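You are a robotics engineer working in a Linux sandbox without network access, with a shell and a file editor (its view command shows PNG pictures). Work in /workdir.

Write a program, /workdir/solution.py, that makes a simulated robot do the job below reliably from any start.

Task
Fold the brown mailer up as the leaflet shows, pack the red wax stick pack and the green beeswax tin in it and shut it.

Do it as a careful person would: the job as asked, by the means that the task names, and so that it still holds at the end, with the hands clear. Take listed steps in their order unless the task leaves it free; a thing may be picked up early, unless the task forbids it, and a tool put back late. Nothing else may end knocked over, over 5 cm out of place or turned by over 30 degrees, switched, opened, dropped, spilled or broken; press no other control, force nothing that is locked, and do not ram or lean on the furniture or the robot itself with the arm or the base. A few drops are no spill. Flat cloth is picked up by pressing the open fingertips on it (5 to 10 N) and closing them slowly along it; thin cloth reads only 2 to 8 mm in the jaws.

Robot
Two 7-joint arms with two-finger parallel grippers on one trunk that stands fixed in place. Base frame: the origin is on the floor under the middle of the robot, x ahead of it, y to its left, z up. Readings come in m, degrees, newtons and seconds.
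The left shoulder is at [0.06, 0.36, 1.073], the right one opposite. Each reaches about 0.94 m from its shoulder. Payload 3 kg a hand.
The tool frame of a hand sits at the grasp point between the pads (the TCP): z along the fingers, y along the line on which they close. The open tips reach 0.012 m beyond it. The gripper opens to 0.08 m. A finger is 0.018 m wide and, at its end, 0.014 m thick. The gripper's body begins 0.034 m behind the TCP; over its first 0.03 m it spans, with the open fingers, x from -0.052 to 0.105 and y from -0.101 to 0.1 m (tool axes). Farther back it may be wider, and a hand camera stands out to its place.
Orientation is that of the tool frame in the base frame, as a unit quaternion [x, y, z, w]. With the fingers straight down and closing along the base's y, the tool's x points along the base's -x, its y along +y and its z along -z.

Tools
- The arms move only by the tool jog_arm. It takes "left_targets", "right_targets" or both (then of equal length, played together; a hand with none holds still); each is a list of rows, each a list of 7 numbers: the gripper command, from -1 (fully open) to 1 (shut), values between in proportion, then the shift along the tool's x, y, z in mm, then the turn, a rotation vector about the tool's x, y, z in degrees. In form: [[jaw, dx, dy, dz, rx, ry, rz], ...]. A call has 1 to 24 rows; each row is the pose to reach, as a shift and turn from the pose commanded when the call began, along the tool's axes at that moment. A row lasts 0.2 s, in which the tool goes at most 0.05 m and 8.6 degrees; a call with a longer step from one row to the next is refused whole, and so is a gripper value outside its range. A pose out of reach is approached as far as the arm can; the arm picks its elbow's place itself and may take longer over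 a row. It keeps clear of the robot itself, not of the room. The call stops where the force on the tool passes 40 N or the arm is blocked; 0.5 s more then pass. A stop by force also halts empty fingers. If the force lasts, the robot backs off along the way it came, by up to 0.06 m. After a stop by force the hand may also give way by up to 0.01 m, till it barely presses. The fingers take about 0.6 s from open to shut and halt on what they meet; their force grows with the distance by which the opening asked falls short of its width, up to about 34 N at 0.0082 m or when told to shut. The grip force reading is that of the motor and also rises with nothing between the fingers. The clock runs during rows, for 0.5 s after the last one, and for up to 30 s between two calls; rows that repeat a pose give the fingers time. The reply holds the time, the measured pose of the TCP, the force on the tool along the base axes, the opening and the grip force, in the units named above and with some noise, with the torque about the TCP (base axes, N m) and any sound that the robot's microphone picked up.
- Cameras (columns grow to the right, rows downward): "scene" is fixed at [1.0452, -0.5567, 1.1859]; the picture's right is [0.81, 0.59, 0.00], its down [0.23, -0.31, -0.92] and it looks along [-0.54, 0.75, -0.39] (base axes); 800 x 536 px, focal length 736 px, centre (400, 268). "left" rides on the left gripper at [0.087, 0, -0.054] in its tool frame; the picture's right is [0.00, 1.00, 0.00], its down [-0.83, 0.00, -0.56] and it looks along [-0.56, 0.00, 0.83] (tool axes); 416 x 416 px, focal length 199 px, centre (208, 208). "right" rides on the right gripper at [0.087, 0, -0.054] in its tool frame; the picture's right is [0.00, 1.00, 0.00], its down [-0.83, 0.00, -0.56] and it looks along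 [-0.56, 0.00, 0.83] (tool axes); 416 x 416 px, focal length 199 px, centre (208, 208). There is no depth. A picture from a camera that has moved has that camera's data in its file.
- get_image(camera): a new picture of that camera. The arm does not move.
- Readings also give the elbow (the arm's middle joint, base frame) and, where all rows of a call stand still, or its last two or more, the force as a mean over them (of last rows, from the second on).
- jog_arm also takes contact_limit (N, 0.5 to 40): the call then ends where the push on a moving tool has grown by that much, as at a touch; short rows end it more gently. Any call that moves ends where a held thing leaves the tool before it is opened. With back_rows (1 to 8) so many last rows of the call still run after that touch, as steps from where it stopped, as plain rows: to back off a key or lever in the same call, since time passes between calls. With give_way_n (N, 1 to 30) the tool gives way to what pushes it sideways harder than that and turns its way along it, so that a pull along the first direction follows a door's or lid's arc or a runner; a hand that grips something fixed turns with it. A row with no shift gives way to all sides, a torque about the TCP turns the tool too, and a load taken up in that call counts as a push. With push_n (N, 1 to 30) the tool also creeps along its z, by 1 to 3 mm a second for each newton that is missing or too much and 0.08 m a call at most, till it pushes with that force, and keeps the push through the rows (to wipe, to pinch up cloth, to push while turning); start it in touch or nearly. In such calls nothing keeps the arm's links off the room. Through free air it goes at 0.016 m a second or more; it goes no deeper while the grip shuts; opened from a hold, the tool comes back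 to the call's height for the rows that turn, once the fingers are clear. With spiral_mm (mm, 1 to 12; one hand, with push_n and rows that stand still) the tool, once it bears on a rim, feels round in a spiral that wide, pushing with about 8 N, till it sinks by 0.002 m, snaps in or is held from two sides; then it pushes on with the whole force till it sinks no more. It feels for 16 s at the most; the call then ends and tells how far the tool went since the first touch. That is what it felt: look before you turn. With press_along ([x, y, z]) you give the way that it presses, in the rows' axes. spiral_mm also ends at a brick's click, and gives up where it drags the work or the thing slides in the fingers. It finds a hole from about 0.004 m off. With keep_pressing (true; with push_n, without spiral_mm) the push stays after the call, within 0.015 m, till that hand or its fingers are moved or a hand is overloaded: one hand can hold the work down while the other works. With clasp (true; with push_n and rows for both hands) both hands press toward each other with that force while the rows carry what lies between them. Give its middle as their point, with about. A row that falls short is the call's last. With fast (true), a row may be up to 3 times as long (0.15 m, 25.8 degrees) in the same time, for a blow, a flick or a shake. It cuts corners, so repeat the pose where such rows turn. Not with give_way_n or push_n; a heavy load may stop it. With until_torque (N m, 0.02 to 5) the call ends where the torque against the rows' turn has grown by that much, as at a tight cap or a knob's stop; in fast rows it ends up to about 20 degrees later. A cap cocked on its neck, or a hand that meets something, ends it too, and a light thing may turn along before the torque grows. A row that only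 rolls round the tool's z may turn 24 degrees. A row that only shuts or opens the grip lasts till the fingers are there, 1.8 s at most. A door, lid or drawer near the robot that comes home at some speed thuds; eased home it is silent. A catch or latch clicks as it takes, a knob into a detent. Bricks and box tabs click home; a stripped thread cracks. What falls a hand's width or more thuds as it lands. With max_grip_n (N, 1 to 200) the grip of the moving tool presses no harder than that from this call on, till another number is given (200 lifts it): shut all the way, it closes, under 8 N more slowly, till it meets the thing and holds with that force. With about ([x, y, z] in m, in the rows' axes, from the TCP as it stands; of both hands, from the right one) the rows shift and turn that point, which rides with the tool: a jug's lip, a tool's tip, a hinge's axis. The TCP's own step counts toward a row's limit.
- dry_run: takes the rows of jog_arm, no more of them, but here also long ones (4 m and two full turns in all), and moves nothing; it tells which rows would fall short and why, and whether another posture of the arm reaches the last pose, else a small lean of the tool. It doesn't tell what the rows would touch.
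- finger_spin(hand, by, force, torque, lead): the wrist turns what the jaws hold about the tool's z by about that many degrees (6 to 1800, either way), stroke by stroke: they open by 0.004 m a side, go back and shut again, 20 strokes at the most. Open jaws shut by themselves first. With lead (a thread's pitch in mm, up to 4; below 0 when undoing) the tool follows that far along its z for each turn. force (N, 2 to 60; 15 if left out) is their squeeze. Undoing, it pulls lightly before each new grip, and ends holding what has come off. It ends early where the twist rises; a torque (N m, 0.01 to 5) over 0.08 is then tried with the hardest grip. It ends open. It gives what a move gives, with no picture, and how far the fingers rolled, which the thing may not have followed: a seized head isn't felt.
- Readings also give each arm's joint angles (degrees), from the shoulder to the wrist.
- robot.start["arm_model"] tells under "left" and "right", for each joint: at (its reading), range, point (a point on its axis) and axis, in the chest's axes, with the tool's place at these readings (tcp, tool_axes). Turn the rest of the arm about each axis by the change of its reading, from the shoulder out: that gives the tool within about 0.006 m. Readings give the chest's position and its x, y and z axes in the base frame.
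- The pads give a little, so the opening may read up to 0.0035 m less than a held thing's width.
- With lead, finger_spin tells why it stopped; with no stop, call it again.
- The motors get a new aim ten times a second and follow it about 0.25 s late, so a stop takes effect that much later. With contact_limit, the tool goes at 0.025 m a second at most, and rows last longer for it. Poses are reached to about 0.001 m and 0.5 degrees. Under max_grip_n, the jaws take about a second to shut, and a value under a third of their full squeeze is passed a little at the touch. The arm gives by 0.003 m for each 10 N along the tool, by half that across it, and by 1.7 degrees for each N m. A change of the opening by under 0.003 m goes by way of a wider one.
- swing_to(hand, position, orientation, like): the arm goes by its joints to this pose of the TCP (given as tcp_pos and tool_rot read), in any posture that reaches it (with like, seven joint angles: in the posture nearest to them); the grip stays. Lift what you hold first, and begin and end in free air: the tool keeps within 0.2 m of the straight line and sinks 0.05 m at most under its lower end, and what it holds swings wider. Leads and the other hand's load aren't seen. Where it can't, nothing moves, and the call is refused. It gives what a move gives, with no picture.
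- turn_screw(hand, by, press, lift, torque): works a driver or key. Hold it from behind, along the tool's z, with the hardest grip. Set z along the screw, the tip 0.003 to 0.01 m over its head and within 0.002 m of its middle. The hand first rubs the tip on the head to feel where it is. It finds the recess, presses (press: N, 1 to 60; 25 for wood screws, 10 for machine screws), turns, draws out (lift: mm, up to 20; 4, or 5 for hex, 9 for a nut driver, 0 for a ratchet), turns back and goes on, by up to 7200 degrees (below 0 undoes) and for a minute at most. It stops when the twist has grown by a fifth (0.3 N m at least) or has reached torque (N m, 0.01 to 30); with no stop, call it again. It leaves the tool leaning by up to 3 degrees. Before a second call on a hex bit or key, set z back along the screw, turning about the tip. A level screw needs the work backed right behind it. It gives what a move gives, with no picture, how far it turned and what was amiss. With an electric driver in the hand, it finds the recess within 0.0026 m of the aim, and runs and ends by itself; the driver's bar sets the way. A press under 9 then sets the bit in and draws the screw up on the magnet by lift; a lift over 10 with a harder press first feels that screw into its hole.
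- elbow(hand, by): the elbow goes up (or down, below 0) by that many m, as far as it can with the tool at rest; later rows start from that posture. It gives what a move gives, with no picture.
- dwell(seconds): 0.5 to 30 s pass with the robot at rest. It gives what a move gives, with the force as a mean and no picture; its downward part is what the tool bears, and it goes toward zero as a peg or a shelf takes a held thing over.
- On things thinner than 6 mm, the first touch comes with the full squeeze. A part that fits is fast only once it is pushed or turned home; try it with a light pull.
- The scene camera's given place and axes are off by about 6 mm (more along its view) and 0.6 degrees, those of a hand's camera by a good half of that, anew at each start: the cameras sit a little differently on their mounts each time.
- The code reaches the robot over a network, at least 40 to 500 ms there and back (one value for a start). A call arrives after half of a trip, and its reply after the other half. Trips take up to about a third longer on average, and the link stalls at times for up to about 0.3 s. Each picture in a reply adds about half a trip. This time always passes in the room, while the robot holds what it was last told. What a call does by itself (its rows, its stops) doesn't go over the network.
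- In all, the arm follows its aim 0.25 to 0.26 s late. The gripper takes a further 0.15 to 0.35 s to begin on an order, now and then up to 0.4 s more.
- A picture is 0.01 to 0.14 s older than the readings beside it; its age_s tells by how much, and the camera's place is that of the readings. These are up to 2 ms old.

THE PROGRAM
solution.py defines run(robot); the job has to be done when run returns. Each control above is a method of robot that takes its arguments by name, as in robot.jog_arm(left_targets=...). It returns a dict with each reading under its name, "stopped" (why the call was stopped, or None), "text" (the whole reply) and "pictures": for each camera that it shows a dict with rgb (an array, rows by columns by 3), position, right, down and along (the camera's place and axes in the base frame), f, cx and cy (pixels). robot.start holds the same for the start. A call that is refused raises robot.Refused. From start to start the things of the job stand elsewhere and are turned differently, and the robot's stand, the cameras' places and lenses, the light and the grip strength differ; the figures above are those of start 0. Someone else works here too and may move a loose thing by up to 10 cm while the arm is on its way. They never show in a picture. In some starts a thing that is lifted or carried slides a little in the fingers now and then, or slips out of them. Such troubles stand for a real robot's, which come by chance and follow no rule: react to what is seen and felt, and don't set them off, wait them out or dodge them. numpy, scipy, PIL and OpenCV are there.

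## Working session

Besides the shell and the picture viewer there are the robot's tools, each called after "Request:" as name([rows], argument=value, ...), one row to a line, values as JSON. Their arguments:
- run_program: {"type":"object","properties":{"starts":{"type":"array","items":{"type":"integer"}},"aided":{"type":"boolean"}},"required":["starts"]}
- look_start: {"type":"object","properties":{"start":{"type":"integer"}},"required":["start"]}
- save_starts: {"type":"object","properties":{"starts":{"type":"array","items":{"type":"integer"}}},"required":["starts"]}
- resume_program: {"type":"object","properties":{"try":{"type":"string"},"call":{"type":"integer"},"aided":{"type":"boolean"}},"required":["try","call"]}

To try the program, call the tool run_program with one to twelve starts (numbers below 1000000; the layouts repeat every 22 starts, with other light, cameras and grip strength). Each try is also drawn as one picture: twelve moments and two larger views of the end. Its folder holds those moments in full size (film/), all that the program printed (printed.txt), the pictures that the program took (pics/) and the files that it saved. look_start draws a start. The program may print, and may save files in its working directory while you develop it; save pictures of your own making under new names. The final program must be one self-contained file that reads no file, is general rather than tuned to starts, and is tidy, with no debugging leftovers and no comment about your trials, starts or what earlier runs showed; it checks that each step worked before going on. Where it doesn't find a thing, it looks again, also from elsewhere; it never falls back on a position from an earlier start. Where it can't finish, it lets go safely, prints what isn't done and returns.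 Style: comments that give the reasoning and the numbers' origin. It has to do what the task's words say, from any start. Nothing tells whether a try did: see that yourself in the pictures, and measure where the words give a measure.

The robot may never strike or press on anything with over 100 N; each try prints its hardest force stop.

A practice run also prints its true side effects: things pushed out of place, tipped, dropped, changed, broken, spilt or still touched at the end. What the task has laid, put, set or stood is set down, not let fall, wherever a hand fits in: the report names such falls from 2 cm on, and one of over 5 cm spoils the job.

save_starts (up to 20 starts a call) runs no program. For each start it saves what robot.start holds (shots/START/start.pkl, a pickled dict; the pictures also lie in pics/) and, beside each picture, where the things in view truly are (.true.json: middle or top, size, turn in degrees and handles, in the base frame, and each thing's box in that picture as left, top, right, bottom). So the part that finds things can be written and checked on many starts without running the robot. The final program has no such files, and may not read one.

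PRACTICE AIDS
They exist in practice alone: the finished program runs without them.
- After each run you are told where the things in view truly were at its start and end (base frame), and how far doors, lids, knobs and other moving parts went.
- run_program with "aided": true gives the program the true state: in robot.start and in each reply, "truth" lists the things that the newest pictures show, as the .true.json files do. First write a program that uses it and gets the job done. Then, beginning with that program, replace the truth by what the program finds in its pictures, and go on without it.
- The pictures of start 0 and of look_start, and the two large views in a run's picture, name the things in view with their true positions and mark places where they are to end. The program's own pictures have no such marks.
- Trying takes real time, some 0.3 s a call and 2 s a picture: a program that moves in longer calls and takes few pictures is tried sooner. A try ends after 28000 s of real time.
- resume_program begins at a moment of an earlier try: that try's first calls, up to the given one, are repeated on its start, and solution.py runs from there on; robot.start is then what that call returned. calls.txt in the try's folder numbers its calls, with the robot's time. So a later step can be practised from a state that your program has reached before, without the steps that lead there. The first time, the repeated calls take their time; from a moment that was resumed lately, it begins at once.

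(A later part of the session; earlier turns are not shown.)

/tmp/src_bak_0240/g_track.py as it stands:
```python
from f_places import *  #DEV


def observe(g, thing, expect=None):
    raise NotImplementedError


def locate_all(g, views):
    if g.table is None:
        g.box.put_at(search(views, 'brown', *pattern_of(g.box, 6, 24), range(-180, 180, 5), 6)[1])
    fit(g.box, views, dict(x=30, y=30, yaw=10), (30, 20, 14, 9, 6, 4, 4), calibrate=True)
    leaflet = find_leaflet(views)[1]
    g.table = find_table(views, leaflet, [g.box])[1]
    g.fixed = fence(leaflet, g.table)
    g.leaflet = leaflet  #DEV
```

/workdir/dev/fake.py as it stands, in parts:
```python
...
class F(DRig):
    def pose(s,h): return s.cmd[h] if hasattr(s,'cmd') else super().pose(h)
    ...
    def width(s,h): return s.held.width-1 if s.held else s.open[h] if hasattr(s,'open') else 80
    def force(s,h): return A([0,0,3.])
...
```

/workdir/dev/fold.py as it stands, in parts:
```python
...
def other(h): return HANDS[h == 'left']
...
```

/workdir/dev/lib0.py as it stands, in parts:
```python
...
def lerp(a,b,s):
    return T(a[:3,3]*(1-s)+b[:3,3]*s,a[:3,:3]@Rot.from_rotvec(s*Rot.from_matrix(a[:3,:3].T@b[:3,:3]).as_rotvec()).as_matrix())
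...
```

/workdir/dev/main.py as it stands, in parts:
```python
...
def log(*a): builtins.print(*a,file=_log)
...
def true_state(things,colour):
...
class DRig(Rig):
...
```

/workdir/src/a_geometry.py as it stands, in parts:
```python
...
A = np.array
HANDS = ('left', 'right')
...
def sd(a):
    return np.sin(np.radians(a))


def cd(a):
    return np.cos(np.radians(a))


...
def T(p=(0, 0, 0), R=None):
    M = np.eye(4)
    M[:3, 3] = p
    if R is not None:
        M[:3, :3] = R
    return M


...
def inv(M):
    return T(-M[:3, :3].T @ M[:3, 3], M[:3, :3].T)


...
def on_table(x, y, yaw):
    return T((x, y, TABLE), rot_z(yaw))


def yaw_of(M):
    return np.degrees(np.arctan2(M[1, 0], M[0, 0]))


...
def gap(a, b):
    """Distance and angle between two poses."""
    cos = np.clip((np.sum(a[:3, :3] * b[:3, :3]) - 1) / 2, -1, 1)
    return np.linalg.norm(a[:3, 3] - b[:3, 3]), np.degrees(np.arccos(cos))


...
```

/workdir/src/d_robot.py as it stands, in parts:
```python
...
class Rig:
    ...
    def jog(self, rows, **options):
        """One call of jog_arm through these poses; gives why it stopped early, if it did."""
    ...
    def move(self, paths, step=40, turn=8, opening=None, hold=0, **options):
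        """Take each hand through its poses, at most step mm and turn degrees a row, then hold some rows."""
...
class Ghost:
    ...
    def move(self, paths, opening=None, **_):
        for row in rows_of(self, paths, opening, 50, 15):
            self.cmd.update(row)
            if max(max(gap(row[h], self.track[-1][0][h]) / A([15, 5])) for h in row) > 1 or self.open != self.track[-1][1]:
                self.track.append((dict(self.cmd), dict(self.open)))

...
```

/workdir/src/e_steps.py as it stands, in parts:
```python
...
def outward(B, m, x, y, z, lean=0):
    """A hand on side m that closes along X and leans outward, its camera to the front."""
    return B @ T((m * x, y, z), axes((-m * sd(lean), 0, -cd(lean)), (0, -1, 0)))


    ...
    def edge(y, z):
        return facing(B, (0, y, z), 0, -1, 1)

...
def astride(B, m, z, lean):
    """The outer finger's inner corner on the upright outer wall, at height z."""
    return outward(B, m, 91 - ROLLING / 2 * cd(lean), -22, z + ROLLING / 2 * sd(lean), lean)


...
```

```bash
cd /workdir && cat > dev/probe.py <<'EOF'
import main
from main import *
def setup(robot, x, z, lean, m=-1):
    g=DRig(robot); P='left' if m<0 else 'right'
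    def tipl(B,x,z,lean=0,o=44): return outward(B, m, x + (o / 2 + 14) * cd(lean), -22, z - (o / 2 + 14) * sd(lean), lean)
    M=g.pose(P)@inv(tipl(np.eye(4),x,z,lean)); B=on_table(M[0,3],M[1,3],yaw_of(M))
    B[:2,3]+=(g.pose(P)-tipl(B,x,z,lean))[:2,3]
    g.B=B; g.cmd[P]=tipl(B,x,z,lean); g.open={P:44,other(P):64}
    log('B',B[:3,3],yaw_of(B),gap(g.cmd[P],g.pose(P)))
    return g,B,P,(lambda *a,**k: tipl(B,*a,**k))
def show(g,tag):
    g.shown={}; t=true_state(g.things,'brown')
    F={h:(g.B[:3,:3].T@g.force(h)).round(0) for h in HANDS}
    D=inv(g.B)@on_table(t['x'],t['y'],t['yaw'])
    log(tag,'L',*[f"{t.get((k,-1),0):.0f}" for k in('outer','top','inner')],'R',*[f"{t.get((k,1),0):.0f}" for k in('outer','top','inner')],'t',t['tilt'],f"box {D[0,3]:.1f},{D[1,3]:.1f},{yaw_of(D):.1f}",F['left'],F['right'],f"w{g.width('left'):.0f}")
EOF
cat > solution.py <<'EOF'
import sys, os
os.environ['OMP_NUM_THREADS']=os.environ['OPENBLAS_NUM_THREADS']='1'
sys.path.insert(0,'/workdir/dev')
from probe import *
def run(robot):
    g,B,P,tip=setup(robot,90,97.4,30)
    show(g,'3/4'); robot.get_image(camera='left')
    a,b,c=tip(90,97.4,30),tip(62,83.9,30),astride(B,-1,42,30)
    for i,M in enumerate([lerp(a,b,k/4) for k in (1,2,3,4)]+[lerp(b,c,k/4) for k in (1,2,3,4)]):
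        s=g.jog({P:[M]}); show(g,f'{i} {s}')
        if i in (0,1,2): robot.get_image(camera='left')
        if s: break
    robot.get_image(camera='left')
EOF
```

```text
(no output)
```

Request:
resume_program(try="087_start1018", call=352, aided=true)

```text
start 1018: the program ran to its end; ended at 579 s after 12 calls; force stops 1, the hardest at 47 N; side effects: kit box right inner is still touched; kit box left inner is still touched; picture: runs/089_start1018/film.png
truly, at the start (base frame, m): brown mailer middle [0.555, -0.023, 0.741], turned -59.0 degrees; red wax stick pack middle [0.342, 0.098, 0.748], turned -3.0 degrees; brown mailer inside top [0.558, -0.021, 0.743], turned -59.0 degrees; green beeswax tin middle [0.581, 0.214, 0.749], turned -33.0 degrees; brown mailer right inner wall middle [0.65, -0.182, 0.741], turned to -0.0 degrees (shut 90.0, open 0.0); brown mailer right wall top middle [0.633, -0.154, 0.741], turned to -0.0 degrees (shut 90.0, open 0.0); brown mailer right front ear middle [0.541, -0.156, 0.741], turned to -0.0 degrees (shut 90.0, open 0.0); brown mailer right outer wall middle [0.616, -0.125, 0.741], turned to -0.0 degrees (shut 90.0, open 0.0); mailer leaflet middle [0.764, 0.24, 0.887], turned -40.0 degrees; brown mailer right back ear middle [0.679, -0.074, 0.741], turned to 0.0 degrees (shut 90.0, open 0.0); brown mailer left inner wall middle [0.46, 0.137, 0.741], turned to -0.0 degrees (shut 90.0, open 0.0); brown mailer left wall top middle [0.477, 0.109, 0.741], turned to -0.0 degrees (shut 90.0, open 0.0); brown mailer front wall middle [0.485, -0.065, 0.741], turned to 0.0 degrees (shut 90.0, open 0.0); brown mailer left back ear middle [0.569, 0.111, 0.741], turned to 0.0 degrees (shut 90.0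, open 0.0); brown mailer left lid wing middle [0.644, 0.146, 0.741], turned to 0.0 degrees (shut 90.0, open 0.0); brown mailer left outer wall middle [0.494, 0.08, 0.741], turned to -0.0 degrees (shut 90.0, open 0.0)
truly, at the end (base frame, m): brown mailer middle [0.595, -0.039, 0.742], turned -84.0 degrees; red wax stick pack middle [0.473, 0.243, 0.748], turned 28.0 degrees; brown mailer inside top [0.599, -0.039, 0.743], turned -84.0 degrees; green beeswax tin middle [0.592, 0.236, 0.749], turned -33.0 degrees; brown mailer right wall top middle [0.611, -0.191, 0.742], turned to -0.6 degrees (shut 90.0, open 0.0); brown mailer left inner wall middle [0.584, 0.069, 0.801], turned to 42.8 degrees (shut 90.0, open 0.0); brown mailer right inner wall middle [0.615, -0.224, 0.741], turned to 0.7 degrees (shut 90.0, open 0.0); brown mailer right outer wall middle [0.608, -0.158, 0.742], turned to 0.0 degrees (shut 90.0, open 0.0); brown mailer left front ear middle [0.556, 0.041, 0.772], turned to 92.0 degrees (shut 90.0, open 0.0); brown mailer left wall top middle [0.581, 0.095, 0.782], turned to 67.7 degrees (shut 90.0, open 0.0); brown mailer left outer wall middle [0.584, 0.073, 0.76], turned to 38.0 degrees (shut 90.0, open 0.0); brown mailer left back ear middle [0.617, 0.049, 0.772], turned to 87.8 degrees (shut 90.0, open 0.0); brown mailer right front ear middle [0.574, -0.126, 0.772], turned to 91.2 degrees (shut 90.0, open 0.0); brown mailer right back ear middle [0.635, -0.121, 0.772], turned to 87.8 degrees (shut 90.0, open 0.0); brown mailer left lid wing middle [0.642, 0.066, 0.852], turned to 0.4 degrees (shut 90.0, open 0.0); brown mailer front wall middle [0.542, -0.045, 0.772], turned to 86.7 degrees (shut 90.0, open 0.0)
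truly, parts that move: brown mailer right inner wall turns from 90 (shut) to 0 (open) degrees: -0 at the start, -0 to 0.9 on the way, 0.7 at the end; brown mailer right wall top turns from 90 (shut) to 0 (open) degrees: -0 at the start, -0.8 to -0 on the way, -0.6 at the end; brown mailer right front ear turns from 90 (shut) to 0 (open) degrees: -0 at the start, -0 to 91.3 on the way, 91.2 at the end; brown mailer right outer wall turns from 90 (shut) to 0 (open) degrees: -0 at the start, -0 to 3.1 on the way, 0 at the end; brown mailer right back ear turns from 90 (shut) to 0 (open) degrees: 0 at the start, 0 to 87.9 on the way, 87.8 at the end; brown mailer left inner wall turns from 90 (shut) to 0 (open) degrees: -0 at the start, -0 to 87.7 on the way, 42.8 at the end; brown mailer left wall top turns from 90 (shut) to 0 (open) degrees: -0 at the start, -0 to 100.3 on the way, 67.7 at the end; brown mailer front wall turns from 90 (shut) to 0 (open) degrees: 0 at the start, 0 to 86.7 on the way, 86.7 at the end
```

```bash
cd /workdir; d=$(ls -d runs/* | tail -1); echo $d; cat $d/log.txt; ls $d/pics
```

```text
runs/089_start1018
B [590.8 -29.8 740. ] -84.6895650742369 (np.float64(0.31099837905981076), np.float64(0.20968662557814377))
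3/4 L 46 9 85 R 3 -1 1 t 3 box 0.3,1.1,-0.3 [-1. -0.  0.] [ 5. -2. 21.] w44
0 None L 52 8 83 R 0 -1 1 t 0 box 0.4,1.2,-0.3 [-1.  0. -0.] [ 7. -4. 22.] w44
1 None L 52 9 88 R -0 -1 1 t 0 box 0.4,1.2,-0.3 [-1. -1.  1.] [ 5. -3. 22.] w44
2 None L 55 10 85 R -0 -1 1 t 0 box 0.4,1.2,-0.3 [-8. -5.  8.] [ 5. -3. 21.] w44
3 None L 59 28 84 R -0 -1 1 t 0 box 0.4,1.2,-0.3 [-11.  -6.  18.] [ 6. -3. 21.] w44
4 None L 56 96 16 R -0 -1 1 t 0 box 0.4,1.2,-0.3 [-12.  -5.  18.] [ 5. -2. 21.] w44
5 None L 58 100 10 R -0 -1 1 t 0 box 0.4,1.2,-0.3 [-17.  -7.  26.] [ 5. -2. 20.] w44
  [7] STOP stopped in row 1 (left hand): limit at 47 N 
6 stopped in row 1 (left hand): the force on the tool passed its limit at 47 N (the readings are from after the stop); the commanded pose is now the measured one L 38 68 42 R 0 -1 1 t 0 box 9.6,3.4,0.7 [-1. -1.  1.] [1. 1. 3.] w44
399_left.json
399_left.png
401_left.json
401_left.png
403_left.json
403_left.png
405_left.json
405_left.png
410_left.json
410_left.png
```

```bash
cd /workdir && python3 -c "
from PIL import Image
d='runs/089_start1018/pics/'
ims=[Image.open(d+f'{n}_left.png').resize((624,624)) for n in (399,403,405)]
o=Image.new('RGB',(1872,624))
for i,m in enumerate(ims): o.paste(m,(624*i,0))
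o.save('/tmp/v.png')"
```

```text
(no output)
```

View /tmp/v.png

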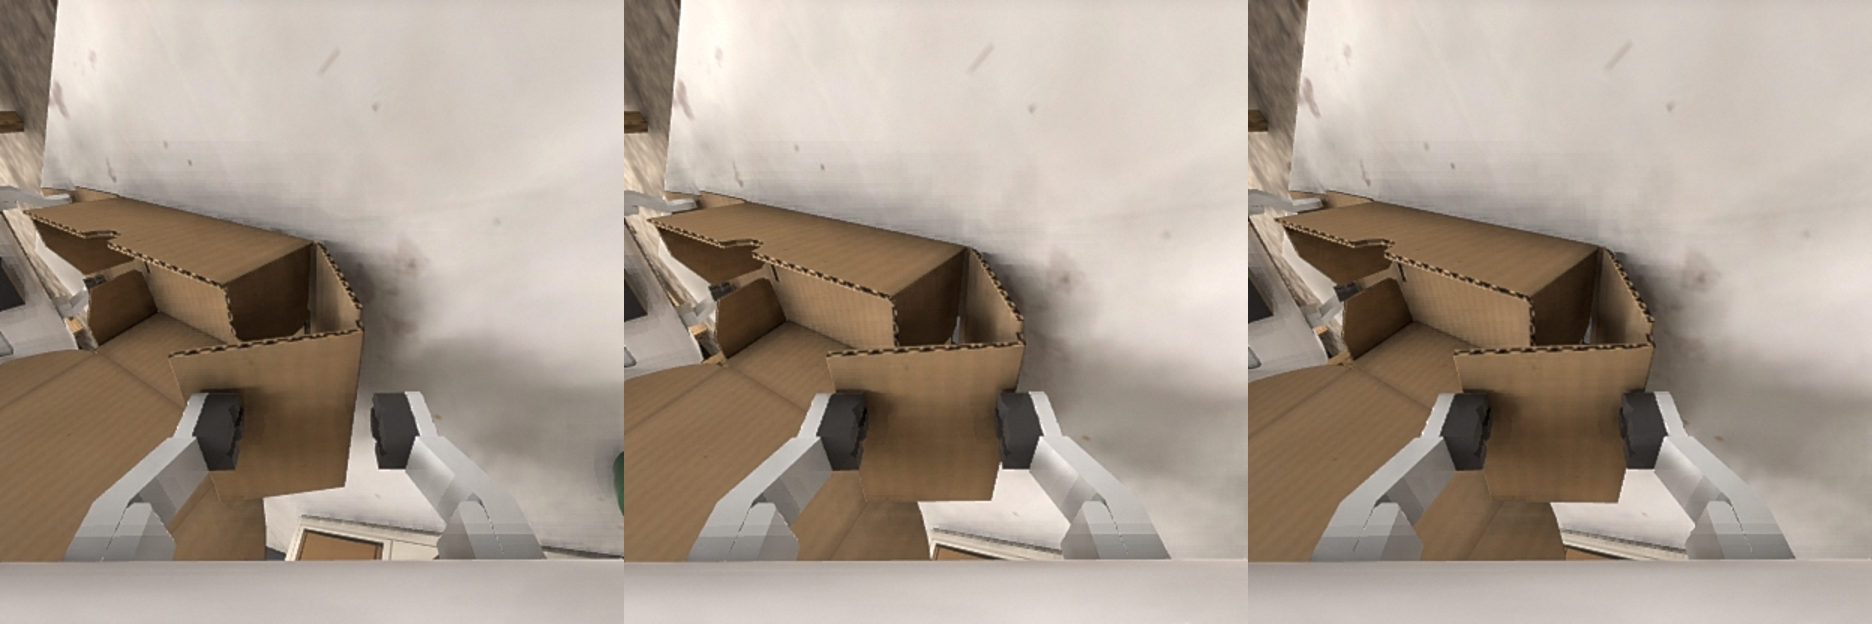

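```bash
cd /workdir && cat >> dev/probe.py <<'EOF'
def geo(g,P,m,tag=''):
    """wall top and the inner wall's end in the hand's frame: u from the inner pad outward, v above the tips"""
    t=true_state(g.things,'brown'); B=on_table(t['x'],t['y'],t['yaw'])
    o,tp,i=[t.get((k,m),0) for k in('outer','top','inner')]
    lift=t.get(('outer',-m),0) if t.get(('outer',-m),0)<20 else t['tilt']
    pts=[A([88.3,1.5])]
    for l,a in ((61.1,o),(6.7,o+tp),(58,o+tp+i)): pts.append(pts[-1]+l*A([cd(a),sd(a)]))
    R=A([[cd(lift),-sd(lift)],[sd(lift),cd(lift)]]); pts=[R@(p+(88.3,0))-(88.3,0) for p in pts]
    H=inv(B)@g.pose(P); c=A([m*H[0,3],H[2,3]]); z=-A([m*H[0,2],H[2,2]]); y=A([z[1],-z[0]])
    uv=lambda p:f"({(p-c)@y+g.width(P)/2:.0f},{(p-c)@z:.0f})"
    e=c-y*(g.width(P)/2+14)
    log(tag,f"edge({e[0]:.0f},{e[1]:.0f}) w{g.width(P):.0f} | {o:.0f} {tp:.0f} {i:.0f} lift {lift:.1f} | top{uv(pts[2])} end{uv(pts[3])}",(B[:3,:3].T@g.force(P)).round(0))
def trace(g,P,m,poses,**k):
    for M in poses:
        g.move({P:M},**k); geo(g,P,m)
EOF
cat > dev/P <<'EOF'
#!/bin/bash
{ cat <<E
import sys, os
os.environ['OMP_NUM_THREADS']=os.environ['OPENBLAS_NUM_THREADS']='1'
sys.path.insert(0,'/workdir/dev')
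from probe import *
def run(robot):
E
sed 's/^/    /'; } > /workdir/solution.py
EOF
chmod +x dev/P; dev/P <<'EOF'
g,B,P,tip=setup(robot,222,30,0)
geo(g,P,-1)
trace(g,P,-1,[tip(219, 4), tip(213, 4), tip(207, 13, 5), tip(195, 24, 12), tip(178, 33, 18), tip(163, 41, 22)], step=8)
rise=13
trace(g,P,-1,[tip(x, z + k * rise, lean) for x, z, k, lean in ((151, 54, .4, 25), (136, 73, .8, 28), (116, 85, 1, 30), (90, 87, .8, 30))], step=10)
trace(g,P,-1,[tip(76,90.6,30),tip(62,83.9,30),astride(B,-1,42,30)], step=8)
EOF
```

```text
(no output)
```

Request:
resume_program(try="087_start1018", call=350, aided=true)

```text
start 1018: the program ran to its end; ended at 581 s after 13 calls; force stops 0; side effects: kit box right inner is still touched; kit box left inner is still touched; picture: runs/090_start1018/film.png
truly, at the start (base frame, m): brown mailer middle [0.555, -0.023, 0.741], turned -59.0 degrees; red wax stick pack middle [0.342, 0.098, 0.748], turned -3.0 degrees; brown mailer inside top [0.558, -0.021, 0.743], turned -59.0 degrees; green beeswax tin middle [0.581, 0.214, 0.749], turned -33.0 degrees; brown mailer right inner wall middle [0.65, -0.182, 0.741], turned to -0.0 degrees (shut 90.0, open 0.0); brown mailer right wall top middle [0.633, -0.154, 0.741], turned to -0.0 degrees (shut 90.0, open 0.0); brown mailer right front ear middle [0.541, -0.156, 0.741], turned to -0.0 degrees (shut 90.0, open 0.0); brown mailer right outer wall middle [0.616, -0.125, 0.741], turned to -0.0 degrees (shut 90.0, open 0.0); mailer leaflet middle [0.764, 0.24, 0.887], turned -40.0 degrees; brown mailer right back ear middle [0.679, -0.074, 0.741], turned to 0.0 degrees (shut 90.0, open 0.0); brown mailer left inner wall middle [0.46, 0.137, 0.741], turned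 to -0.0 degrees (shut 90.0, open 0.0); brown mailer left wall top middle [0.477, 0.109, 0.741], turned to -0.0 degrees (shut 90.0, open 0.0); brown mailer front wall middle [0.485, -0.065, 0.741], turned to 0.0 degrees (shut 90.0, open 0.0); brown mailer left back ear middle [0.569, 0.111, 0.741], turned to 0.0 degrees (shut 90.0, open 0.0); brown mailer left lid wing middle [0.644, 0.146, 0.741], turned to 0.0 degrees (shut 90.0, open 0.0); brown mailer left outer wall middle [0.494, 0.08, 0.741], turned to -0.0 degrees (shut 90.0, open 0.0)
truly, at the end (base frame, m): brown mailer middle [0.592, -0.03, 0.742], turned -85.0 degrees; red wax stick pack middle [0.473, 0.243, 0.748], turned 28.0 degrees; brown mailer inside top [0.596, -0.029, 0.743], turned -85.0 degrees; green beeswax tin middle [0.592, 0.236, 0.749], turned -33.0 degrees; brown mailer right wall top middle [0.606, -0.182, 0.741], turned to -0.8 degrees (shut 90.0, open 0.0); brown mailer left wall top middle [0.584, 0.06, 0.806], turned to 10.2 degrees (shut 90.0, open 0.0); brown mailer right inner wall middle [0.608, -0.215, 0.741], turned to 0.9 degrees (shut 90.0, open 0.0); brown mailer left inner wall middle [0.587, 0.03, 0.803], turned to 93.4 degrees (shut 90.0, open 0.0); brown mailer left front ear middle [0.554, 0.051, 0.772], turned to 91.8 degrees (shut 90.0, open 0.0); brown mailer left outer wall middle [0.584, 0.059, 0.772], turned to 88.1 degrees (shut 90.0, open 0.0); brown mailer right outer wall middle [0.603, -0.148, 0.741], turned to -0.0 degrees (shut 90.0, open 0.0); brown mailer left back ear middle [0.615, 0.058, 0.772], turned to 89.2 degrees (shut 90.0, open 0.0); brown mailer right back ear middle [0.63, -0.112, 0.772], turned to 87.9 degrees (shut 90.0, open 0.0); brown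 mailer right front ear middle [0.569, -0.116, 0.772], turned to 91.3 degrees (shut 90.0, open 0.0); brown mailer front wall middle [0.539, -0.034, 0.772], turned to 86.7 degrees (shut 90.0, open 0.0); brown mailer left lid wing middle [0.639, 0.074, 0.852], turned to 0.4 degrees (shut 90.0, open 0.0)
truly, parts that move: brown mailer right inner wall turns from 90 (shut) to 0 (open) degrees: -0 at the start, -0 to 1.1 on the way, 0.9 at the end; brown mailer right wall top turns from 90 (shut) to 0 (open) degrees: -0 at the start, -1 to 1 on the way, -0.8 at the end; brown mailer right front ear turns from 90 (shut) to 0 (open) degrees: -0 at the start, -40.3 to 162.5 on the way, 91.3 at the end; brown mailer right outer wall turns from 90 (shut) to 0 (open) degrees: -0 at the start, -0.2 to 7.6 on the way, -0 at the end; brown mailer right back ear turns from 90 (shut) to 0 (open) degrees: 0 at the start, -27.5 to 157.2 on the way, 87.9 at the end; brown mailer left inner wall turns from 90 (shut) to 0 (open) degrees: -0 at the start, -0 to 93.4 on the way, 93.4 at the end; brown mailer left wall top turns from 90 (shut) to 0 (open) degrees: -0 at the start, -1 to 11.6 on the way, 10.2 at the end; brown mailer front wall turns from 90 (shut) to 0 (open) degrees: 0 at the start, 0 to 151.6 on the way, 86.7 at the end
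```

```bash
cd /workdir; d=$(ls -d runs/* | tail -1); echo $d; cat $d/log.txt; tail -5 $d/printed.txt
```

```text
runs/090_start1018
B [590.1 -30.2 740. ] -84.95618410391916 (np.float64(1.099999999999909), np.float64(1.7075472925031877e-06))
 edge(222,29) w44 | 0 0 33 lift -0.0 | top(-80,-27) end(-31,5) [0. 0. 0.]
 edge(219,5) w44 | 0 0 33 lift -0.0 | top(-77,-4) end(-28,28) [-0. -1. -0.]
 edge(214,5) w44 | 0 0 33 lift -0.0 | top(-71,-4) end(-23,28) [-0. -1.  1.]
 edge(207,14) w44 | 0 1 33 lift -0.0 | top(-64,-17) end(-19,20) [ 0. -1.  1.]
 edge(197,25) w44 | -0 2 43 lift -0.0 | top(-49,-31) end(-18,18) [-2.  1.  1.]
 edge(178,34) w44 | -0 6 60 lift -0.0 | top(-25,-37) end(-20,21) [-1.  0.  2.]
 edge(164,41) w44 | 2 10 68 lift -0.0 | top(-8,-36) end(-20,20) [-2. -0.  1.]
 edge(152,59) w44 | 13 11 70 lift 1.0 | top(2,-32) end(-27,18) [-3.  0.  0.]
 edge(137,83) w44 | 15 12 80 lift 6.5 | top(14,-26) end(-31,11) [-1. -1.  0.]
 edge(118,97) w44 | 27 11 86 lift 7.6 | top(23,-17) end(-32,1) [-1.  0.  0.]
 edge(90,97) w44 | 56 9 74 lift 3.2 | top(27,-8) end(-30,0) [-1.  1.  1.]
 edge(77,90) w44 | 65 8 75 lift -0.0 | top(34,-4) end(-24,-1) [-1.  1.  0.]
 edge(63,85) w44 | 73 9 81 lift -0.0 | top(34,6) end(-23,-7) [-1. -1.  1.]
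 edge(41,71) w44 | 88 10 93 lift -0.0 | top(28,23) end(-15,-16) [-0.  1.  2.]
```

```bash
cd /workdir && dev/P <<'EOF'
g,B,P,tip=setup(robot,222,30,0)
g.move({P:[tip(219, 4), tip(213, 4), tip(207, 13, 5), tip(195, 24, 12), tip(178, 33, 18), tip(163, 41, 22)]}, step=8); geo(g,P,-1)
rise=13
g.move({P:[tip(x, z + k * rise, lean) for x, z, k, lean in ((151, 54, .4, 25), (136, 73, .8, 28), (116, 85, 1, 30), (90, 87, .8, 30))]}, step=10); geo(g,P,-1)
trace(g,P,-1,[tip(90,97.4,30,o=56)], opening=56, hold=2)
trace(g,P,-1,[tip(83,94,30,o=56),tip(76,90.6,30,o=56),tip(69,87,30,o=56),tip(62,83.9,30,o=56),tip(50,80,30,o=56),outward(B, -1, 91 - 28 * cd(30), -22, 42 + 28 * sd(30), 30)], step=8)
trace(g,P,-1,[astride(B,-1,42,30)], step=2, opening=44, hold=2)
EOF
cat > dev/O <<'EOF'
#!/bin/bash
cd /workdir; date; d=$(ls -d runs/* | tail -1); echo $d; cat $d/log.txt; tail -5 $d/printed.txt
EOF
chmod +x dev/O
```

```text
(no output)
```

Request:
resume_program(try="087_start1018", call=350, aided=true)

```text
start 1018: the program ran to its end; ended at 581 s after 10 calls; force stops 0; side effects: kit box right inner is still touched; kit box left inner is still touched; picture: runs/091_start1018/film.png
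truly, at the start (base frame, m): brown mailer middle [0.555, -0.023, 0.741], turned -59.0 degrees; red wax stick pack middle [0.342, 0.098, 0.748], turned -3.0 degrees; brown mailer inside top [0.558, -0.021, 0.743], turned -59.0 degrees; green beeswax tin middle [0.581, 0.214, 0.749], turned -33.0 degrees; brown mailer right inner wall middle [0.65, -0.182, 0.741], turned to -0.0 degrees (shut 90.0, open 0.0); brown mailer right wall top middle [0.633, -0.154, 0.741], turned to -0.0 degrees (shut 90.0, open 0.0); brown mailer right front ear middle [0.541, -0.156, 0.741], turned to -0.0 degrees (shut 90.0, open 0.0); brown mailer right outer wall middle [0.616, -0.125, 0.741], turned to -0.0 degrees (shut 90.0, open 0.0); mailer leaflet middle [0.764, 0.24, 0.887], turned -40.0 degrees; brown mailer right back ear middle [0.679, -0.074, 0.741], turned to 0.0 degrees (shut 90.0, open 0.0); brown mailer left inner wall middle [0.46, 0.137, 0.741], turned to -0.0 degrees (shut 90.0, open 0.0); brown mailer left wall top middle [0.477, 0.109, 0.741], turned to -0.0 degrees (shut 90.0, open 0.0); brown mailer front wall middle [0.485, -0.065, 0.741], turned to 0.0 degrees (shut 90.0, open 0.0); brown mailer left back ear middle [0.569, 0.111, 0.741], turned to 0.0 degrees (shut 90.0, open 0.0); brown mailer left lid wing middle [0.644, 0.146, 0.741], turned to 0.0 degrees (shut 90.0, open 0.0); brown mailer left outer wall middle [0.494, 0.08, 0.741], turned to -0.0 degrees (shut 90.0, open 0.0)
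truly, at the end (base frame, m): brown mailer middle [0.592, -0.03, 0.742], turned -85.0 degrees; red wax stick pack middle [0.473, 0.243, 0.748], turned 28.0 degrees; brown mailer inside top [0.596, -0.029, 0.743], turned -85.0 degrees; green beeswax tin middle [0.592, 0.236, 0.749], turned -33.0 degrees; brown mailer right wall top middle [0.606, -0.182, 0.741], turned to -0.8 degrees (shut 90.0, open 0.0); brown mailer right inner wall middle [0.609, -0.215, 0.741], turned to 0.9 degrees (shut 90.0, open 0.0); brown mailer left front ear middle [0.554, 0.051, 0.772], turned to 91.9 degrees (shut 90.0, open 0.0); brown mailer right outer wall middle [0.603, -0.148, 0.741], turned to -0.0 degrees (shut 90.0, open 0.0); brown mailer left inner wall middle [0.581, 0.094, 0.768], turned to 143.0 degrees (shut 90.0, open 0.0); brown mailer left back ear middle [0.615, 0.059, 0.772], turned to 87.7 degrees (shut 90.0, open 0.0); brown mailer left outer wall middle [0.582, 0.088, 0.75], turned to 16.5 degrees (shut 90.0, open 0.0); brown mailer right back ear middle [0.63, -0.112, 0.772], turned to 87.9 degrees (shut 90.0, open 0.0); brown mailer right front ear middle [0.569, -0.116, 0.772], turned to 91.2 degrees (shut 90.0, open 0.0); brown mailer left wall top middle [0.579, 0.12, 0.76], turned to 7.3 degrees (shut 90.0, open 0.0); brown mailer front wall middle [0.539, -0.034, 0.772], turned to 86.7 degrees (shut 90.0, open 0.0); brown mailer left lid wing middle [0.64, 0.074, 0.852], turned to 0.4 degrees (shut 90.0, open 0.0)
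truly, parts that move: brown mailer right inner wall turns from 90 (shut) to 0 (open) degrees: -0 at the start, -0 to 1 on the way, 0.9 at the end; brown mailer right wall top turns from 90 (shut) to 0 (open) degrees: -0 at the start, -0.9 to -0 on the way, -0.8 at the end; brown mailer right front ear turns from 90 (shut) to 0 (open) degrees: -0 at the start, -0 to 91.3 on the way, 91.2 at the end; brown mailer right outer wall turns from 90 (shut) to 0 (open) degrees: -0 at the start, -0 to 3.9 on the way, -0 at the end; brown mailer right back ear turns from 90 (shut) to 0 (open) degrees: 0 at the start, 0 to 87.9 on the way, 87.9 at the end; brown mailer left inner wall turns from 90 (shut) to 0 (open) degrees: -0 at the start, -0 to 144 on the way, 143 at the end; brown mailer left wall top turns from 90 (shut) to 0 (open) degrees: -0 at the start, -0 to 12 on the way, 7.3 at the end; brown mailer front wall turns from 90 (shut) to 0 (open) degrees: 0 at the start, 0 to 86.7 on the way, 86.7 at the end
```

```bash
/workdir/dev/O
```

```text
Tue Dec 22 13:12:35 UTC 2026
runs/091_start1018
B [590.1 -30.2 740. ] -84.95618410391916 (np.float64(1.099999999999909), np.float64(1.7075472925031877e-06))
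 edge(164,41) w44 | 0 10 70 lift -0.0 | top(-7,-38) end(-20,19) [-2.  0.  1.]
 edge(90,97) w44 | 43 9 89 lift 3.9 | top(40,-7) end(-17,-1) [-2.  1.  1.]
 edge(91,97) w56 | 44 8 86 lift 2.4 | top(43,-12) end(-14,-2) [-1. -0.  1.]
 edge(83,93) w56 | 43 9 89 lift -0.0 | top(56,-12) end(-1,-2) [-1. -0.  0.]
 edge(76,92) w56 | 30 8 84 lift -0.0 | top(76,-13) end(25,15) [-2.  0.  1.]
 edge(69,89) w56 | 31 10 98 lift -0.0 | top(78,-6) end(21,4) [-2. -2.  1.]
 edge(64,85) w56 | 32 12 113 lift -0.0 | top(80,-0) end(22,-6) [-4. -2.  4.]
 edge(52,81) w56 | 28 10 133 lift -0.0 | top(92,7) end(38,-14) [-4. -1.  2.]
 edge(31,77) w56 | 25 8 144 lift -0.0 | top(112,19) end(60,-7) [-1. -1.  2.]
 edge(41,71) w44 | 16 7 143 lift -0.0 | top(108,13) end(52,-4) [-0.  1.  1.]
```

```bash
cd /workdir && dev/P <<'EOF'
g,B,P,tip=setup(robot,222,30,0)
g.move({P:[tip(219, 4), tip(213, 4), tip(207, 13, 5), tip(195, 24, 12), tip(178, 33, 18), tip(163, 41, 22)]}, step=8); geo(g,P,-1)
rise=3
g.move({P:[tip(x, z + k * rise, lean) for x, z, k, lean in ((151, 54, .4, 25), (136, 73, .8, 28), (116, 85, 1, 30), (90, 87, .8, 30))]}, step=10); geo(g,P,-1)
trace(g,P,-1,[tip(76,85,30),tip(62,81,30),astride(B,-1,42,30)], step=8)
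EOF
```

```text
(no output)
```

Request:
resume_program(try="087_start1018", call=350, aided=true)

```text
start 1018: the program ran to its end; ended at 576 s after 5 calls; force stops 0; side effects: kit box right inner is still touched; kit box left inner is still touched; picture: runs/092_start1018/film.png
truly, at the start (base frame, m): brown mailer middle [0.555, -0.023, 0.741], turned -59.0 degrees; red wax stick pack middle [0.342, 0.098, 0.748], turned -3.0 degrees; brown mailer inside top [0.558, -0.021, 0.743], turned -59.0 degrees; green beeswax tin middle [0.581, 0.214, 0.749], turned -33.0 degrees; brown mailer right inner wall middle [0.65, -0.182, 0.741], turned to -0.0 degrees (shut 90.0, open 0.0); brown mailer right wall top middle [0.633, -0.154, 0.741], turned to -0.0 degrees (shut 90.0, open 0.0); brown mailer right front ear middle [0.541, -0.156, 0.741], turned to -0.0 degrees (shut 90.0, open 0.0); brown mailer right outer wall middle [0.616, -0.125, 0.741], turned to -0.0 degrees (shut 90.0, open 0.0); mailer leaflet middle [0.764, 0.24, 0.887], turned -40.0 degrees; brown mailer right back ear middle [0.679, -0.074, 0.741], turned to 0.0 degrees (shut 90.0, open 0.0); brown mailer left inner wall middle [0.46, 0.137, 0.741], turned to -0.0 degrees (shut 90.0, open 0.0); brown mailer left wall top middle [0.477, 0.109, 0.741], turned to -0.0 degrees (shut 90.0, open 0.0); brown mailer front wall middle [0.485, -0.065, 0.741], turned to 0.0 degrees (shut 90.0, open 0.0); brown mailer left back ear middle [0.569, 0.111, 0.741], turned to 0.0 degrees (shut 90.0, open 0.0); brown mailer left lid wing middle [0.644, 0.146, 0.741], turned to 0.0 degrees (shut 90.0, open 0.0); brown mailer left outer wall middle [0.494, 0.08, 0.741], turned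 to -0.0 degrees (shut 90.0, open 0.0)
truly, at the end (base frame, m): brown mailer middle [0.592, -0.03, 0.742], turned -85.0 degrees; red wax stick pack middle [0.473, 0.243, 0.748], turned 28.0 degrees; brown mailer inside top [0.596, -0.029, 0.743], turned -85.0 degrees; green beeswax tin middle [0.592, 0.236, 0.749], turned -33.0 degrees; brown mailer right wall top middle [0.606, -0.182, 0.741], turned to -0.8 degrees (shut 90.0, open 0.0); brown mailer right inner wall middle [0.608, -0.215, 0.741], turned to 0.9 degrees (shut 90.0, open 0.0); brown mailer left front ear middle [0.554, 0.051, 0.772], turned to 91.8 degrees (shut 90.0, open 0.0); brown mailer right outer wall middle [0.603, -0.148, 0.741], turned to -0.0 degrees (shut 90.0, open 0.0); brown mailer left back ear middle [0.615, 0.059, 0.772], turned to 87.5 degrees (shut 90.0, open 0.0); brown mailer left inner wall middle [0.581, 0.098, 0.763], turned to 140.5 degrees (shut 90.0, open 0.0); brown mailer left outer wall middle [0.582, 0.089, 0.746], turned to 7.5 degrees (shut 90.0, open 0.0); brown mailer right back ear middle [0.63, -0.112, 0.772], turned to 87.9 degrees (shut 90.0, open 0.0); brown mailer right front ear middle [0.569, -0.116, 0.772], turned to 91.2 degrees (shut 90.0, open 0.0); brown mailer front wall middle [0.539, -0.034, 0.772], turned to 86.7 degrees (shut 90.0, open 0.0); brown mailer left wall top middle [0.579, 0.122, 0.75], turned to 8.6 degrees (shut 90.0, open 0.0); brown mailer left lid wing middle [0.639, 0.074, 0.852], turned to 0.4 degrees (shut 90.0, open 0.0)
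truly, parts that move: brown mailer right inner wall turns from 90 (shut) to 0 (open) degrees: -0 at the start, -0 to 1 on the way, 0.9 at the end; brown mailer right wall top turns from 90 (shut) to 0 (open) degrees: -0 at the start, -0.9 to -0 on the way, -0.8 at the end; brown mailer right front ear turns from 90 (shut) to 0 (open) degrees: -0 at the start, -0 to 91.3 on the way, 91.2 at the end; brown mailer right outer wall turns from 90 (shut) to 0 (open) degrees: -0 at the start, -0.2 to -0 on the way, -0 at the end; brown mailer right back ear turns from 90 (shut) to 0 (open) degrees: 0 at the start, 0 to 87.9 on the way, 87.9 at the end; brown mailer left inner wall turns from 90 (shut) to 0 (open) degrees: -0 at the start, -0 to 140.9 on the way, 140.5 at the end; brown mailer left wall top turns from 90 (shut) to 0 (open) degrees: -0 at the start, -0 to 9.8 on the way, 8.6 at the end; brown mailer front wall turns from 90 (shut) to 0 (open) degrees: 0 at the start, 0 to 86.7 on the way, 86.7 at the end
```

```bash
/workdir/dev/O; cd /workdir; grep -n "rise" dev/*.py | head -20
```

```text
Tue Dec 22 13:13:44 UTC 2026
runs/092_start1018
B [590.1 -30.2 740. ] -84.95618410391916 (np.float64(1.099999999999909), np.float64(1.7075472925031877e-06))
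 edge(164,41) w44 | 0 10 70 lift -0.0 | top(-7,-38) end(-20,19) [-2.  0.  1.]
 edge(89,87) w44 | 6 7 97 lift -0.2 | top(83,-36) end(39,2) [-1.  1.  1.]
 edge(77,85) w44 | 8 9 108 lift -0.1 | top(90,-24) end(38,0) [-0.  0.  1.]
 edge(62,80) w44 | 11 10 121 lift -0.0 | top(98,-10) end(41,-1) [-1. -1.  0.]
 edge(42,71) w44 | 8 9 141 lift -0.0 | top(114,5) end(57,-2) [-2.  0.  0.]
dev/fold.py:25:    raise Stop('a panel would not rise')
dev/fold.py:141:def lift_side(g, B, P, m, rise):
dev/fold.py:153:    g.move({P: [tip(x, z + k * rise, l) for x, z, k, l in ((151, 54, .4, 25), (136, 73, .8, 28), (116, 85, 1, 30))]}, step=10); g.st('half', P)
dev/fold.py:154:    g.move({P: [tip(90, 87 + .8 * rise, 30)]}, step=10); g.st('3/4', P)
dev/fold.py:155:    g.move({P: [tip(62, 80 + .3 * rise, 30), astride(B, m, 42, 30)]}, step=8); g.st('level', P)
```

```bash
cd /workdir && dev/P <<'EOF'
g,B,P,tip=setup(robot,222,30,0)
g.move({P:[tip(219, 4), tip(213, 4), tip(207, 13, 5), tip(195, 24, 12), tip(178, 28, 17), tip(157, 28, 18)]}, step=8); geo(g,P,-1)
rise=13
g.move({P:[tip(x, z + k * rise, lean) for x, z, k, lean in ((149, 52, .4, 25), (136, 73, .8, 28), (116, 85, 1, 30), (90, 87, .8, 30))]}, step=10); geo(g,P,-1)
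trace(g,P,-1,[tip(76,90.6,30),tip(62,83.9,30),astride(B,-1,42,30)], step=8)
EOF
```

```text
(no output)
```

Request:
resume_program(try="087_start1018", call=350, aided=true)

```text
start 1018: the program ran to its end; ended at 576 s after 5 calls; force stops 0; side effects: kit box right inner is still touched; kit box left inner is still touched; picture: runs/093_start1018/film.png
truly, at the start (base frame, m): brown mailer middle [0.555, -0.023, 0.741], turned -59.0 degrees; red wax stick pack middle [0.342, 0.098, 0.748], turned -3.0 degrees; brown mailer inside top [0.558, -0.021, 0.743], turned -59.0 degrees; green beeswax tin middle [0.581, 0.214, 0.749], turned -33.0 degrees; brown mailer right inner wall middle [0.65, -0.182, 0.741], turned to -0.0 degrees (shut 90.0, open 0.0); brown mailer right wall top middle [0.633, -0.154, 0.741], turned to -0.0 degrees (shut 90.0, open 0.0); brown mailer right front ear middle [0.541, -0.156, 0.741], turned to -0.0 degrees (shut 90.0, open 0.0); brown mailer right outer wall middle [0.616, -0.125, 0.741], turned to -0.0 degrees (shut 90.0, open 0.0); mailer leaflet middle [0.764, 0.24, 0.887], turned -40.0 degrees; brown mailer right back ear middle [0.679, -0.074, 0.741], turned to 0.0 degrees (shut 90.0, open 0.0); brown mailer left inner wall middle [0.46, 0.137, 0.741], turned to -0.0 degrees (shut 90.0, open 0.0); brown mailer left wall top middle [0.477, 0.109, 0.741], turned to -0.0 degrees (shut 90.0, open 0.0); brown mailer front wall middle [0.485, -0.065, 0.741], turned to 0.0 degrees (shut 90.0, open 0.0); brown mailer left back ear middle [0.569, 0.111, 0.741], turned to 0.0 degrees (shut 90.0, open 0.0); brown mailer left lid wing middle [0.644, 0.146, 0.741], turned to 0.0 degrees (shut 90.0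, open 0.0); brown mailer left outer wall middle [0.494, 0.08, 0.741], turned to -0.0 degrees (shut 90.0, open 0.0)
truly, at the end (base frame, m): brown mailer middle [0.592, -0.03, 0.742], turned -85.0 degrees; red wax stick pack middle [0.473, 0.243, 0.748], turned 28.0 degrees; brown mailer inside top [0.596, -0.029, 0.743], turned -85.0 degrees; green beeswax tin middle [0.592, 0.236, 0.749], turned -33.0 degrees; brown mailer right wall top middle [0.606, -0.182, 0.741], turned to -0.8 degrees (shut 90.0, open 0.0); brown mailer left wall top middle [0.585, 0.057, 0.806], turned to 11.6 degrees (shut 90.0, open 0.0); brown mailer right inner wall middle [0.608, -0.215, 0.741], turned to 0.9 degrees (shut 90.0, open 0.0); brown mailer left inner wall middle [0.587, 0.027, 0.805], turned to 86.4 degrees (shut 90.0, open 0.0); brown mailer left front ear middle [0.554, 0.052, 0.772], turned to 91.8 degrees (shut 90.0, open 0.0); brown mailer left outer wall middle [0.585, 0.058, 0.772], turned to 90.4 degrees (shut 90.0, open 0.0); brown mailer right outer wall middle [0.603, -0.148, 0.741], turned to -0.0 degrees (shut 90.0, open 0.0); brown mailer left back ear middle [0.615, 0.058, 0.772], turned to 89.9 degrees (shut 90.0, open 0.0); brown mailer right back ear middle [0.63, -0.112, 0.772], turned to 87.9 degrees (shut 90.0, open 0.0); brown mailer right front ear middle [0.569, -0.116, 0.772], turned to 91.3 degrees (shut 90.0, open 0.0); brown mailer front wall middle [0.539, -0.034, 0.772], turned to 86.7 degrees (shut 90.0, open 0.0); brown mailer left lid wing middle [0.64, 0.074, 0.852], turned to 0.4 degrees (shut 90.0, open 0.0)
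truly, parts that move: brown mailer right inner wall turns from 90 (shut) to 0 (open) degrees: -0 at the start, -0 to 1 on the way, 0.9 at the end; brown mailer right wall top turns from 90 (shut) to 0 (open) degrees: -0 at the start, -0.9 to -0 on the way, -0.8 at the end; brown mailer right front ear turns from 90 (shut) to 0 (open) degrees: -0 at the start, -0 to 91.3 on the way, 91.3 at the end; brown mailer right outer wall turns from 90 (shut) to 0 (open) degrees: -0 at the start, -0 to 3.2 on the way, -0 at the end; brown mailer right back ear turns from 90 (shut) to 0 (open) degrees: 0 at the start, 0 to 87.9 on the way, 87.9 at the end; brown mailer left inner wall turns from 90 (shut) to 0 (open) degrees: -0 at the start, -0 to 86.4 on the way, 86.4 at the end; brown mailer left wall top turns from 90 (shut) to 0 (open) degrees: -0 at the start, -0 to 11.6 on the way, 11.6 at the end; brown mailer front wall turns from 90 (shut) to 0 (open) degrees: 0 at the start, 0 to 86.7 on the way, 86.7 at the end
```

```bash
/workdir/dev/O
```

```text
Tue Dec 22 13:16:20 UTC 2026
runs/093_start1018
B [590.1 -30.2 740. ] -84.95618410391916 (np.float64(1.099999999999909), np.float64(1.7075472925031877e-06))
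 edge(157,28) w44 | 0 10 81 lift -0.0 | top(-7,-24) end(-26,30) [-2. -1.  1.]
 edge(90,97) w44 | 67 7 59 lift 3.2 | top(14,-9) end(-43,5) [-1.  1.  1.]
 edge(77,91) w44 | 78 6 57 lift -0.0 | top(19,-7) end(-39,2) [-1. -0. -0.]
 edge(62,85) w44 | 86 7 65 lift -0.0 | top(20,1) end(-38,-7) [-0. -0.  2.]
 edge(40,73) w44 | 90 12 86 lift -0.0 | top(28,20) end(-18,-16) [1. 0. 2.]
```

```bash
cd /workdir && dev/P <<'EOF'
g,B,P,tip=setup(robot,222,30,0)
g.move({P:[tip(219, 4), tip(213, 4), tip(207, 13, 5), tip(195, 24, 12), tip(178, 28, 17), tip(157, 28, 18)]}, step=8); geo(g,P,-1)
rise=3
g.move({P:[tip(x, z + k * rise, lean) for x, z, k, lean in ((149, 52, .4, 25), (136, 73, .8, 28), (116, 85, 1, 30), (90, 87, .8, 30))]}, step=10); geo(g,P,-1)
trace(g,P,-1,[tip(76,85,30),tip(62,81,30),astride(B,-1,42,30)], step=8)
EOF
```

```text
(no output)
```

Request:
resume_program(try="087_start1018", call=350, aided=true)

```text
start 1018: the program ran to its end; ended at 576 s after 5 calls; force stops 0; side effects: kit box right inner is still touched; kit box left inner is still touched; picture: runs/094_start1018/film.png
truly, at the start (base frame, m): brown mailer middle [0.555, -0.023, 0.741], turned -59.0 degrees; red wax stick pack middle [0.342, 0.098, 0.748], turned -3.0 degrees; brown mailer inside top [0.558, -0.021, 0.743], turned -59.0 degrees; green beeswax tin middle [0.581, 0.214, 0.749], turned -33.0 degrees; brown mailer right inner wall middle [0.65, -0.182, 0.741], turned to -0.0 degrees (shut 90.0, open 0.0); brown mailer right wall top middle [0.633, -0.154, 0.741], turned to -0.0 degrees (shut 90.0, open 0.0); brown mailer right front ear middle [0.541, -0.156, 0.741], turned to -0.0 degrees (shut 90.0, open 0.0); brown mailer right outer wall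 middle [0.616, -0.125, 0.741], turned to -0.0 degrees (shut 90.0, open 0.0); mailer leaflet middle [0.764, 0.24, 0.887], turned -40.0 degrees; brown mailer right back ear middle [0.679, -0.074, 0.741], turned to 0.0 degrees (shut 90.0, open 0.0); brown mailer left inner wall middle [0.46, 0.137, 0.741], turned to -0.0 degrees (shut 90.0, open 0.0); brown mailer left wall top middle [0.477, 0.109, 0.741], turned to -0.0 degrees (shut 90.0, open 0.0); brown mailer front wall middle [0.485, -0.065, 0.741], turned to 0.0 degrees (shut 90.0, open 0.0); brown mailer left back ear middle [0.569, 0.111, 0.741], turned to 0.0 degrees (shut 90.0, open 0.0); brown mailer left lid wing middle [0.644, 0.146, 0.741], turned to 0.0 degrees (shut 90.0, open 0.0); brown mailer left outer wall middle [0.494, 0.08, 0.741], turned to -0.0 degrees (shut 90.0, open 0.0)
truly, at the end (base frame, m): brown mailer middle [0.592, -0.03, 0.742], turned -85.0 degrees; red wax stick pack middle [0.473, 0.243, 0.748], turned 28.0 degrees; brown mailer inside top [0.596, -0.029, 0.743], turned -85.0 degrees; green beeswax tin middle [0.592, 0.236, 0.749], turned -33.0 degrees; brown mailer right wall top middle [0.606, -0.182, 0.741], turned to -0.8 degrees (shut 90.0, open 0.0); brown mailer left wall top middle [0.585, 0.057, 0.806], turned to 12.0 degrees (shut 90.0, open 0.0); brown mailer right inner wall middle [0.608, -0.215, 0.741], turned to 0.9 degrees (shut 90.0, open 0.0); brown mailer left inner wall middle [0.587, 0.027, 0.804], turned to 87.8 degrees (shut 90.0, open 0.0); brown mailer left front ear middle [0.554, 0.051, 0.772], turned to 91.8 degrees (shut 90.0, open 0.0); brown mailer left outer wall middle [0.585, 0.058, 0.772], turned to 90.2 degrees (shut 90.0, open 0.0); brown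 mailer right outer wall middle [0.603, -0.148, 0.741], turned to -0.0 degrees (shut 90.0, open 0.0); brown mailer left back ear middle [0.615, 0.058, 0.772], turned to 89.7 degrees (shut 90.0, open 0.0); brown mailer right back ear middle [0.63, -0.112, 0.772], turned to 87.9 degrees (shut 90.0, open 0.0); brown mailer right front ear middle [0.569, -0.116, 0.772], turned to 91.3 degrees (shut 90.0, open 0.0); brown mailer front wall middle [0.539, -0.034, 0.772], turned to 86.7 degrees (shut 90.0, open 0.0); brown mailer left lid wing middle [0.64, 0.074, 0.852], turned to 0.4 degrees (shut 90.0, open 0.0)
truly, parts that move: brown mailer right inner wall turns from 90 (shut) to 0 (open) degrees: -0 at the start, -0 to 1 on the way, 0.9 at the end; brown mailer right wall top turns from 90 (shut) to 0 (open) degrees: -0 at the start, -0.9 to -0 on the way, -0.8 at the end; brown mailer right front ear turns from 90 (shut) to 0 (open) degrees: -0 at the start, -0 to 91.3 on the way, 91.3 at the end; brown mailer right outer wall turns from 90 (shut) to 0 (open) degrees: -0 at the start, -0 to 0.6 on the way, -0 at the end; brown mailer right back ear turns from 90 (shut) to 0 (open) degrees: 0 at the start, 0 to 87.9 on the way, 87.9 at the end; brown mailer left inner wall turns from 90 (shut) to 0 (open) degrees: -0 at the start, -0 to 87.8 on the way, 87.8 at the end; brown mailer left wall top turns from 90 (shut) to 0 (open) degrees: -0 at the start, -0 to 12 on the way, 12 at the end; brown mailer front wall turns from 90 (shut) to 0 (open) degrees: 0 at the start, 0 to 86.7 on the way, 86.7 at the end
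```

```bash
/workdir/dev/O
```

```text
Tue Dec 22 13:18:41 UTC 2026
runs/094_start1018
B [590.1 -30.2 740. ] -84.95618410391916 (np.float64(1.099999999999909), np.float64(1.7075472925031877e-06))
 edge(157,28) w44 | 0 10 81 lift -0.0 | top(-7,-24) end(-26,30) [-2. -1.  1.]
 edge(90,89) w44 | 71 6 58 lift 0.6 | top(13,-8) end(-44,5) [-1.  1.  1.]
 edge(77,85) w44 | 78 7 63 lift -0.0 | top(16,-3) end(-42,-1) [-1.  1.  0.]
 edge(62,82) w44 | 88 8 69 lift -0.0 | top(16,3) end(-40,-13) [-1. -1.  3.]
 edge(40,72) w44 | 90 12 88 lift -0.0 | top(27,21) end(-17,-16) [-0. -0.  2.]
```

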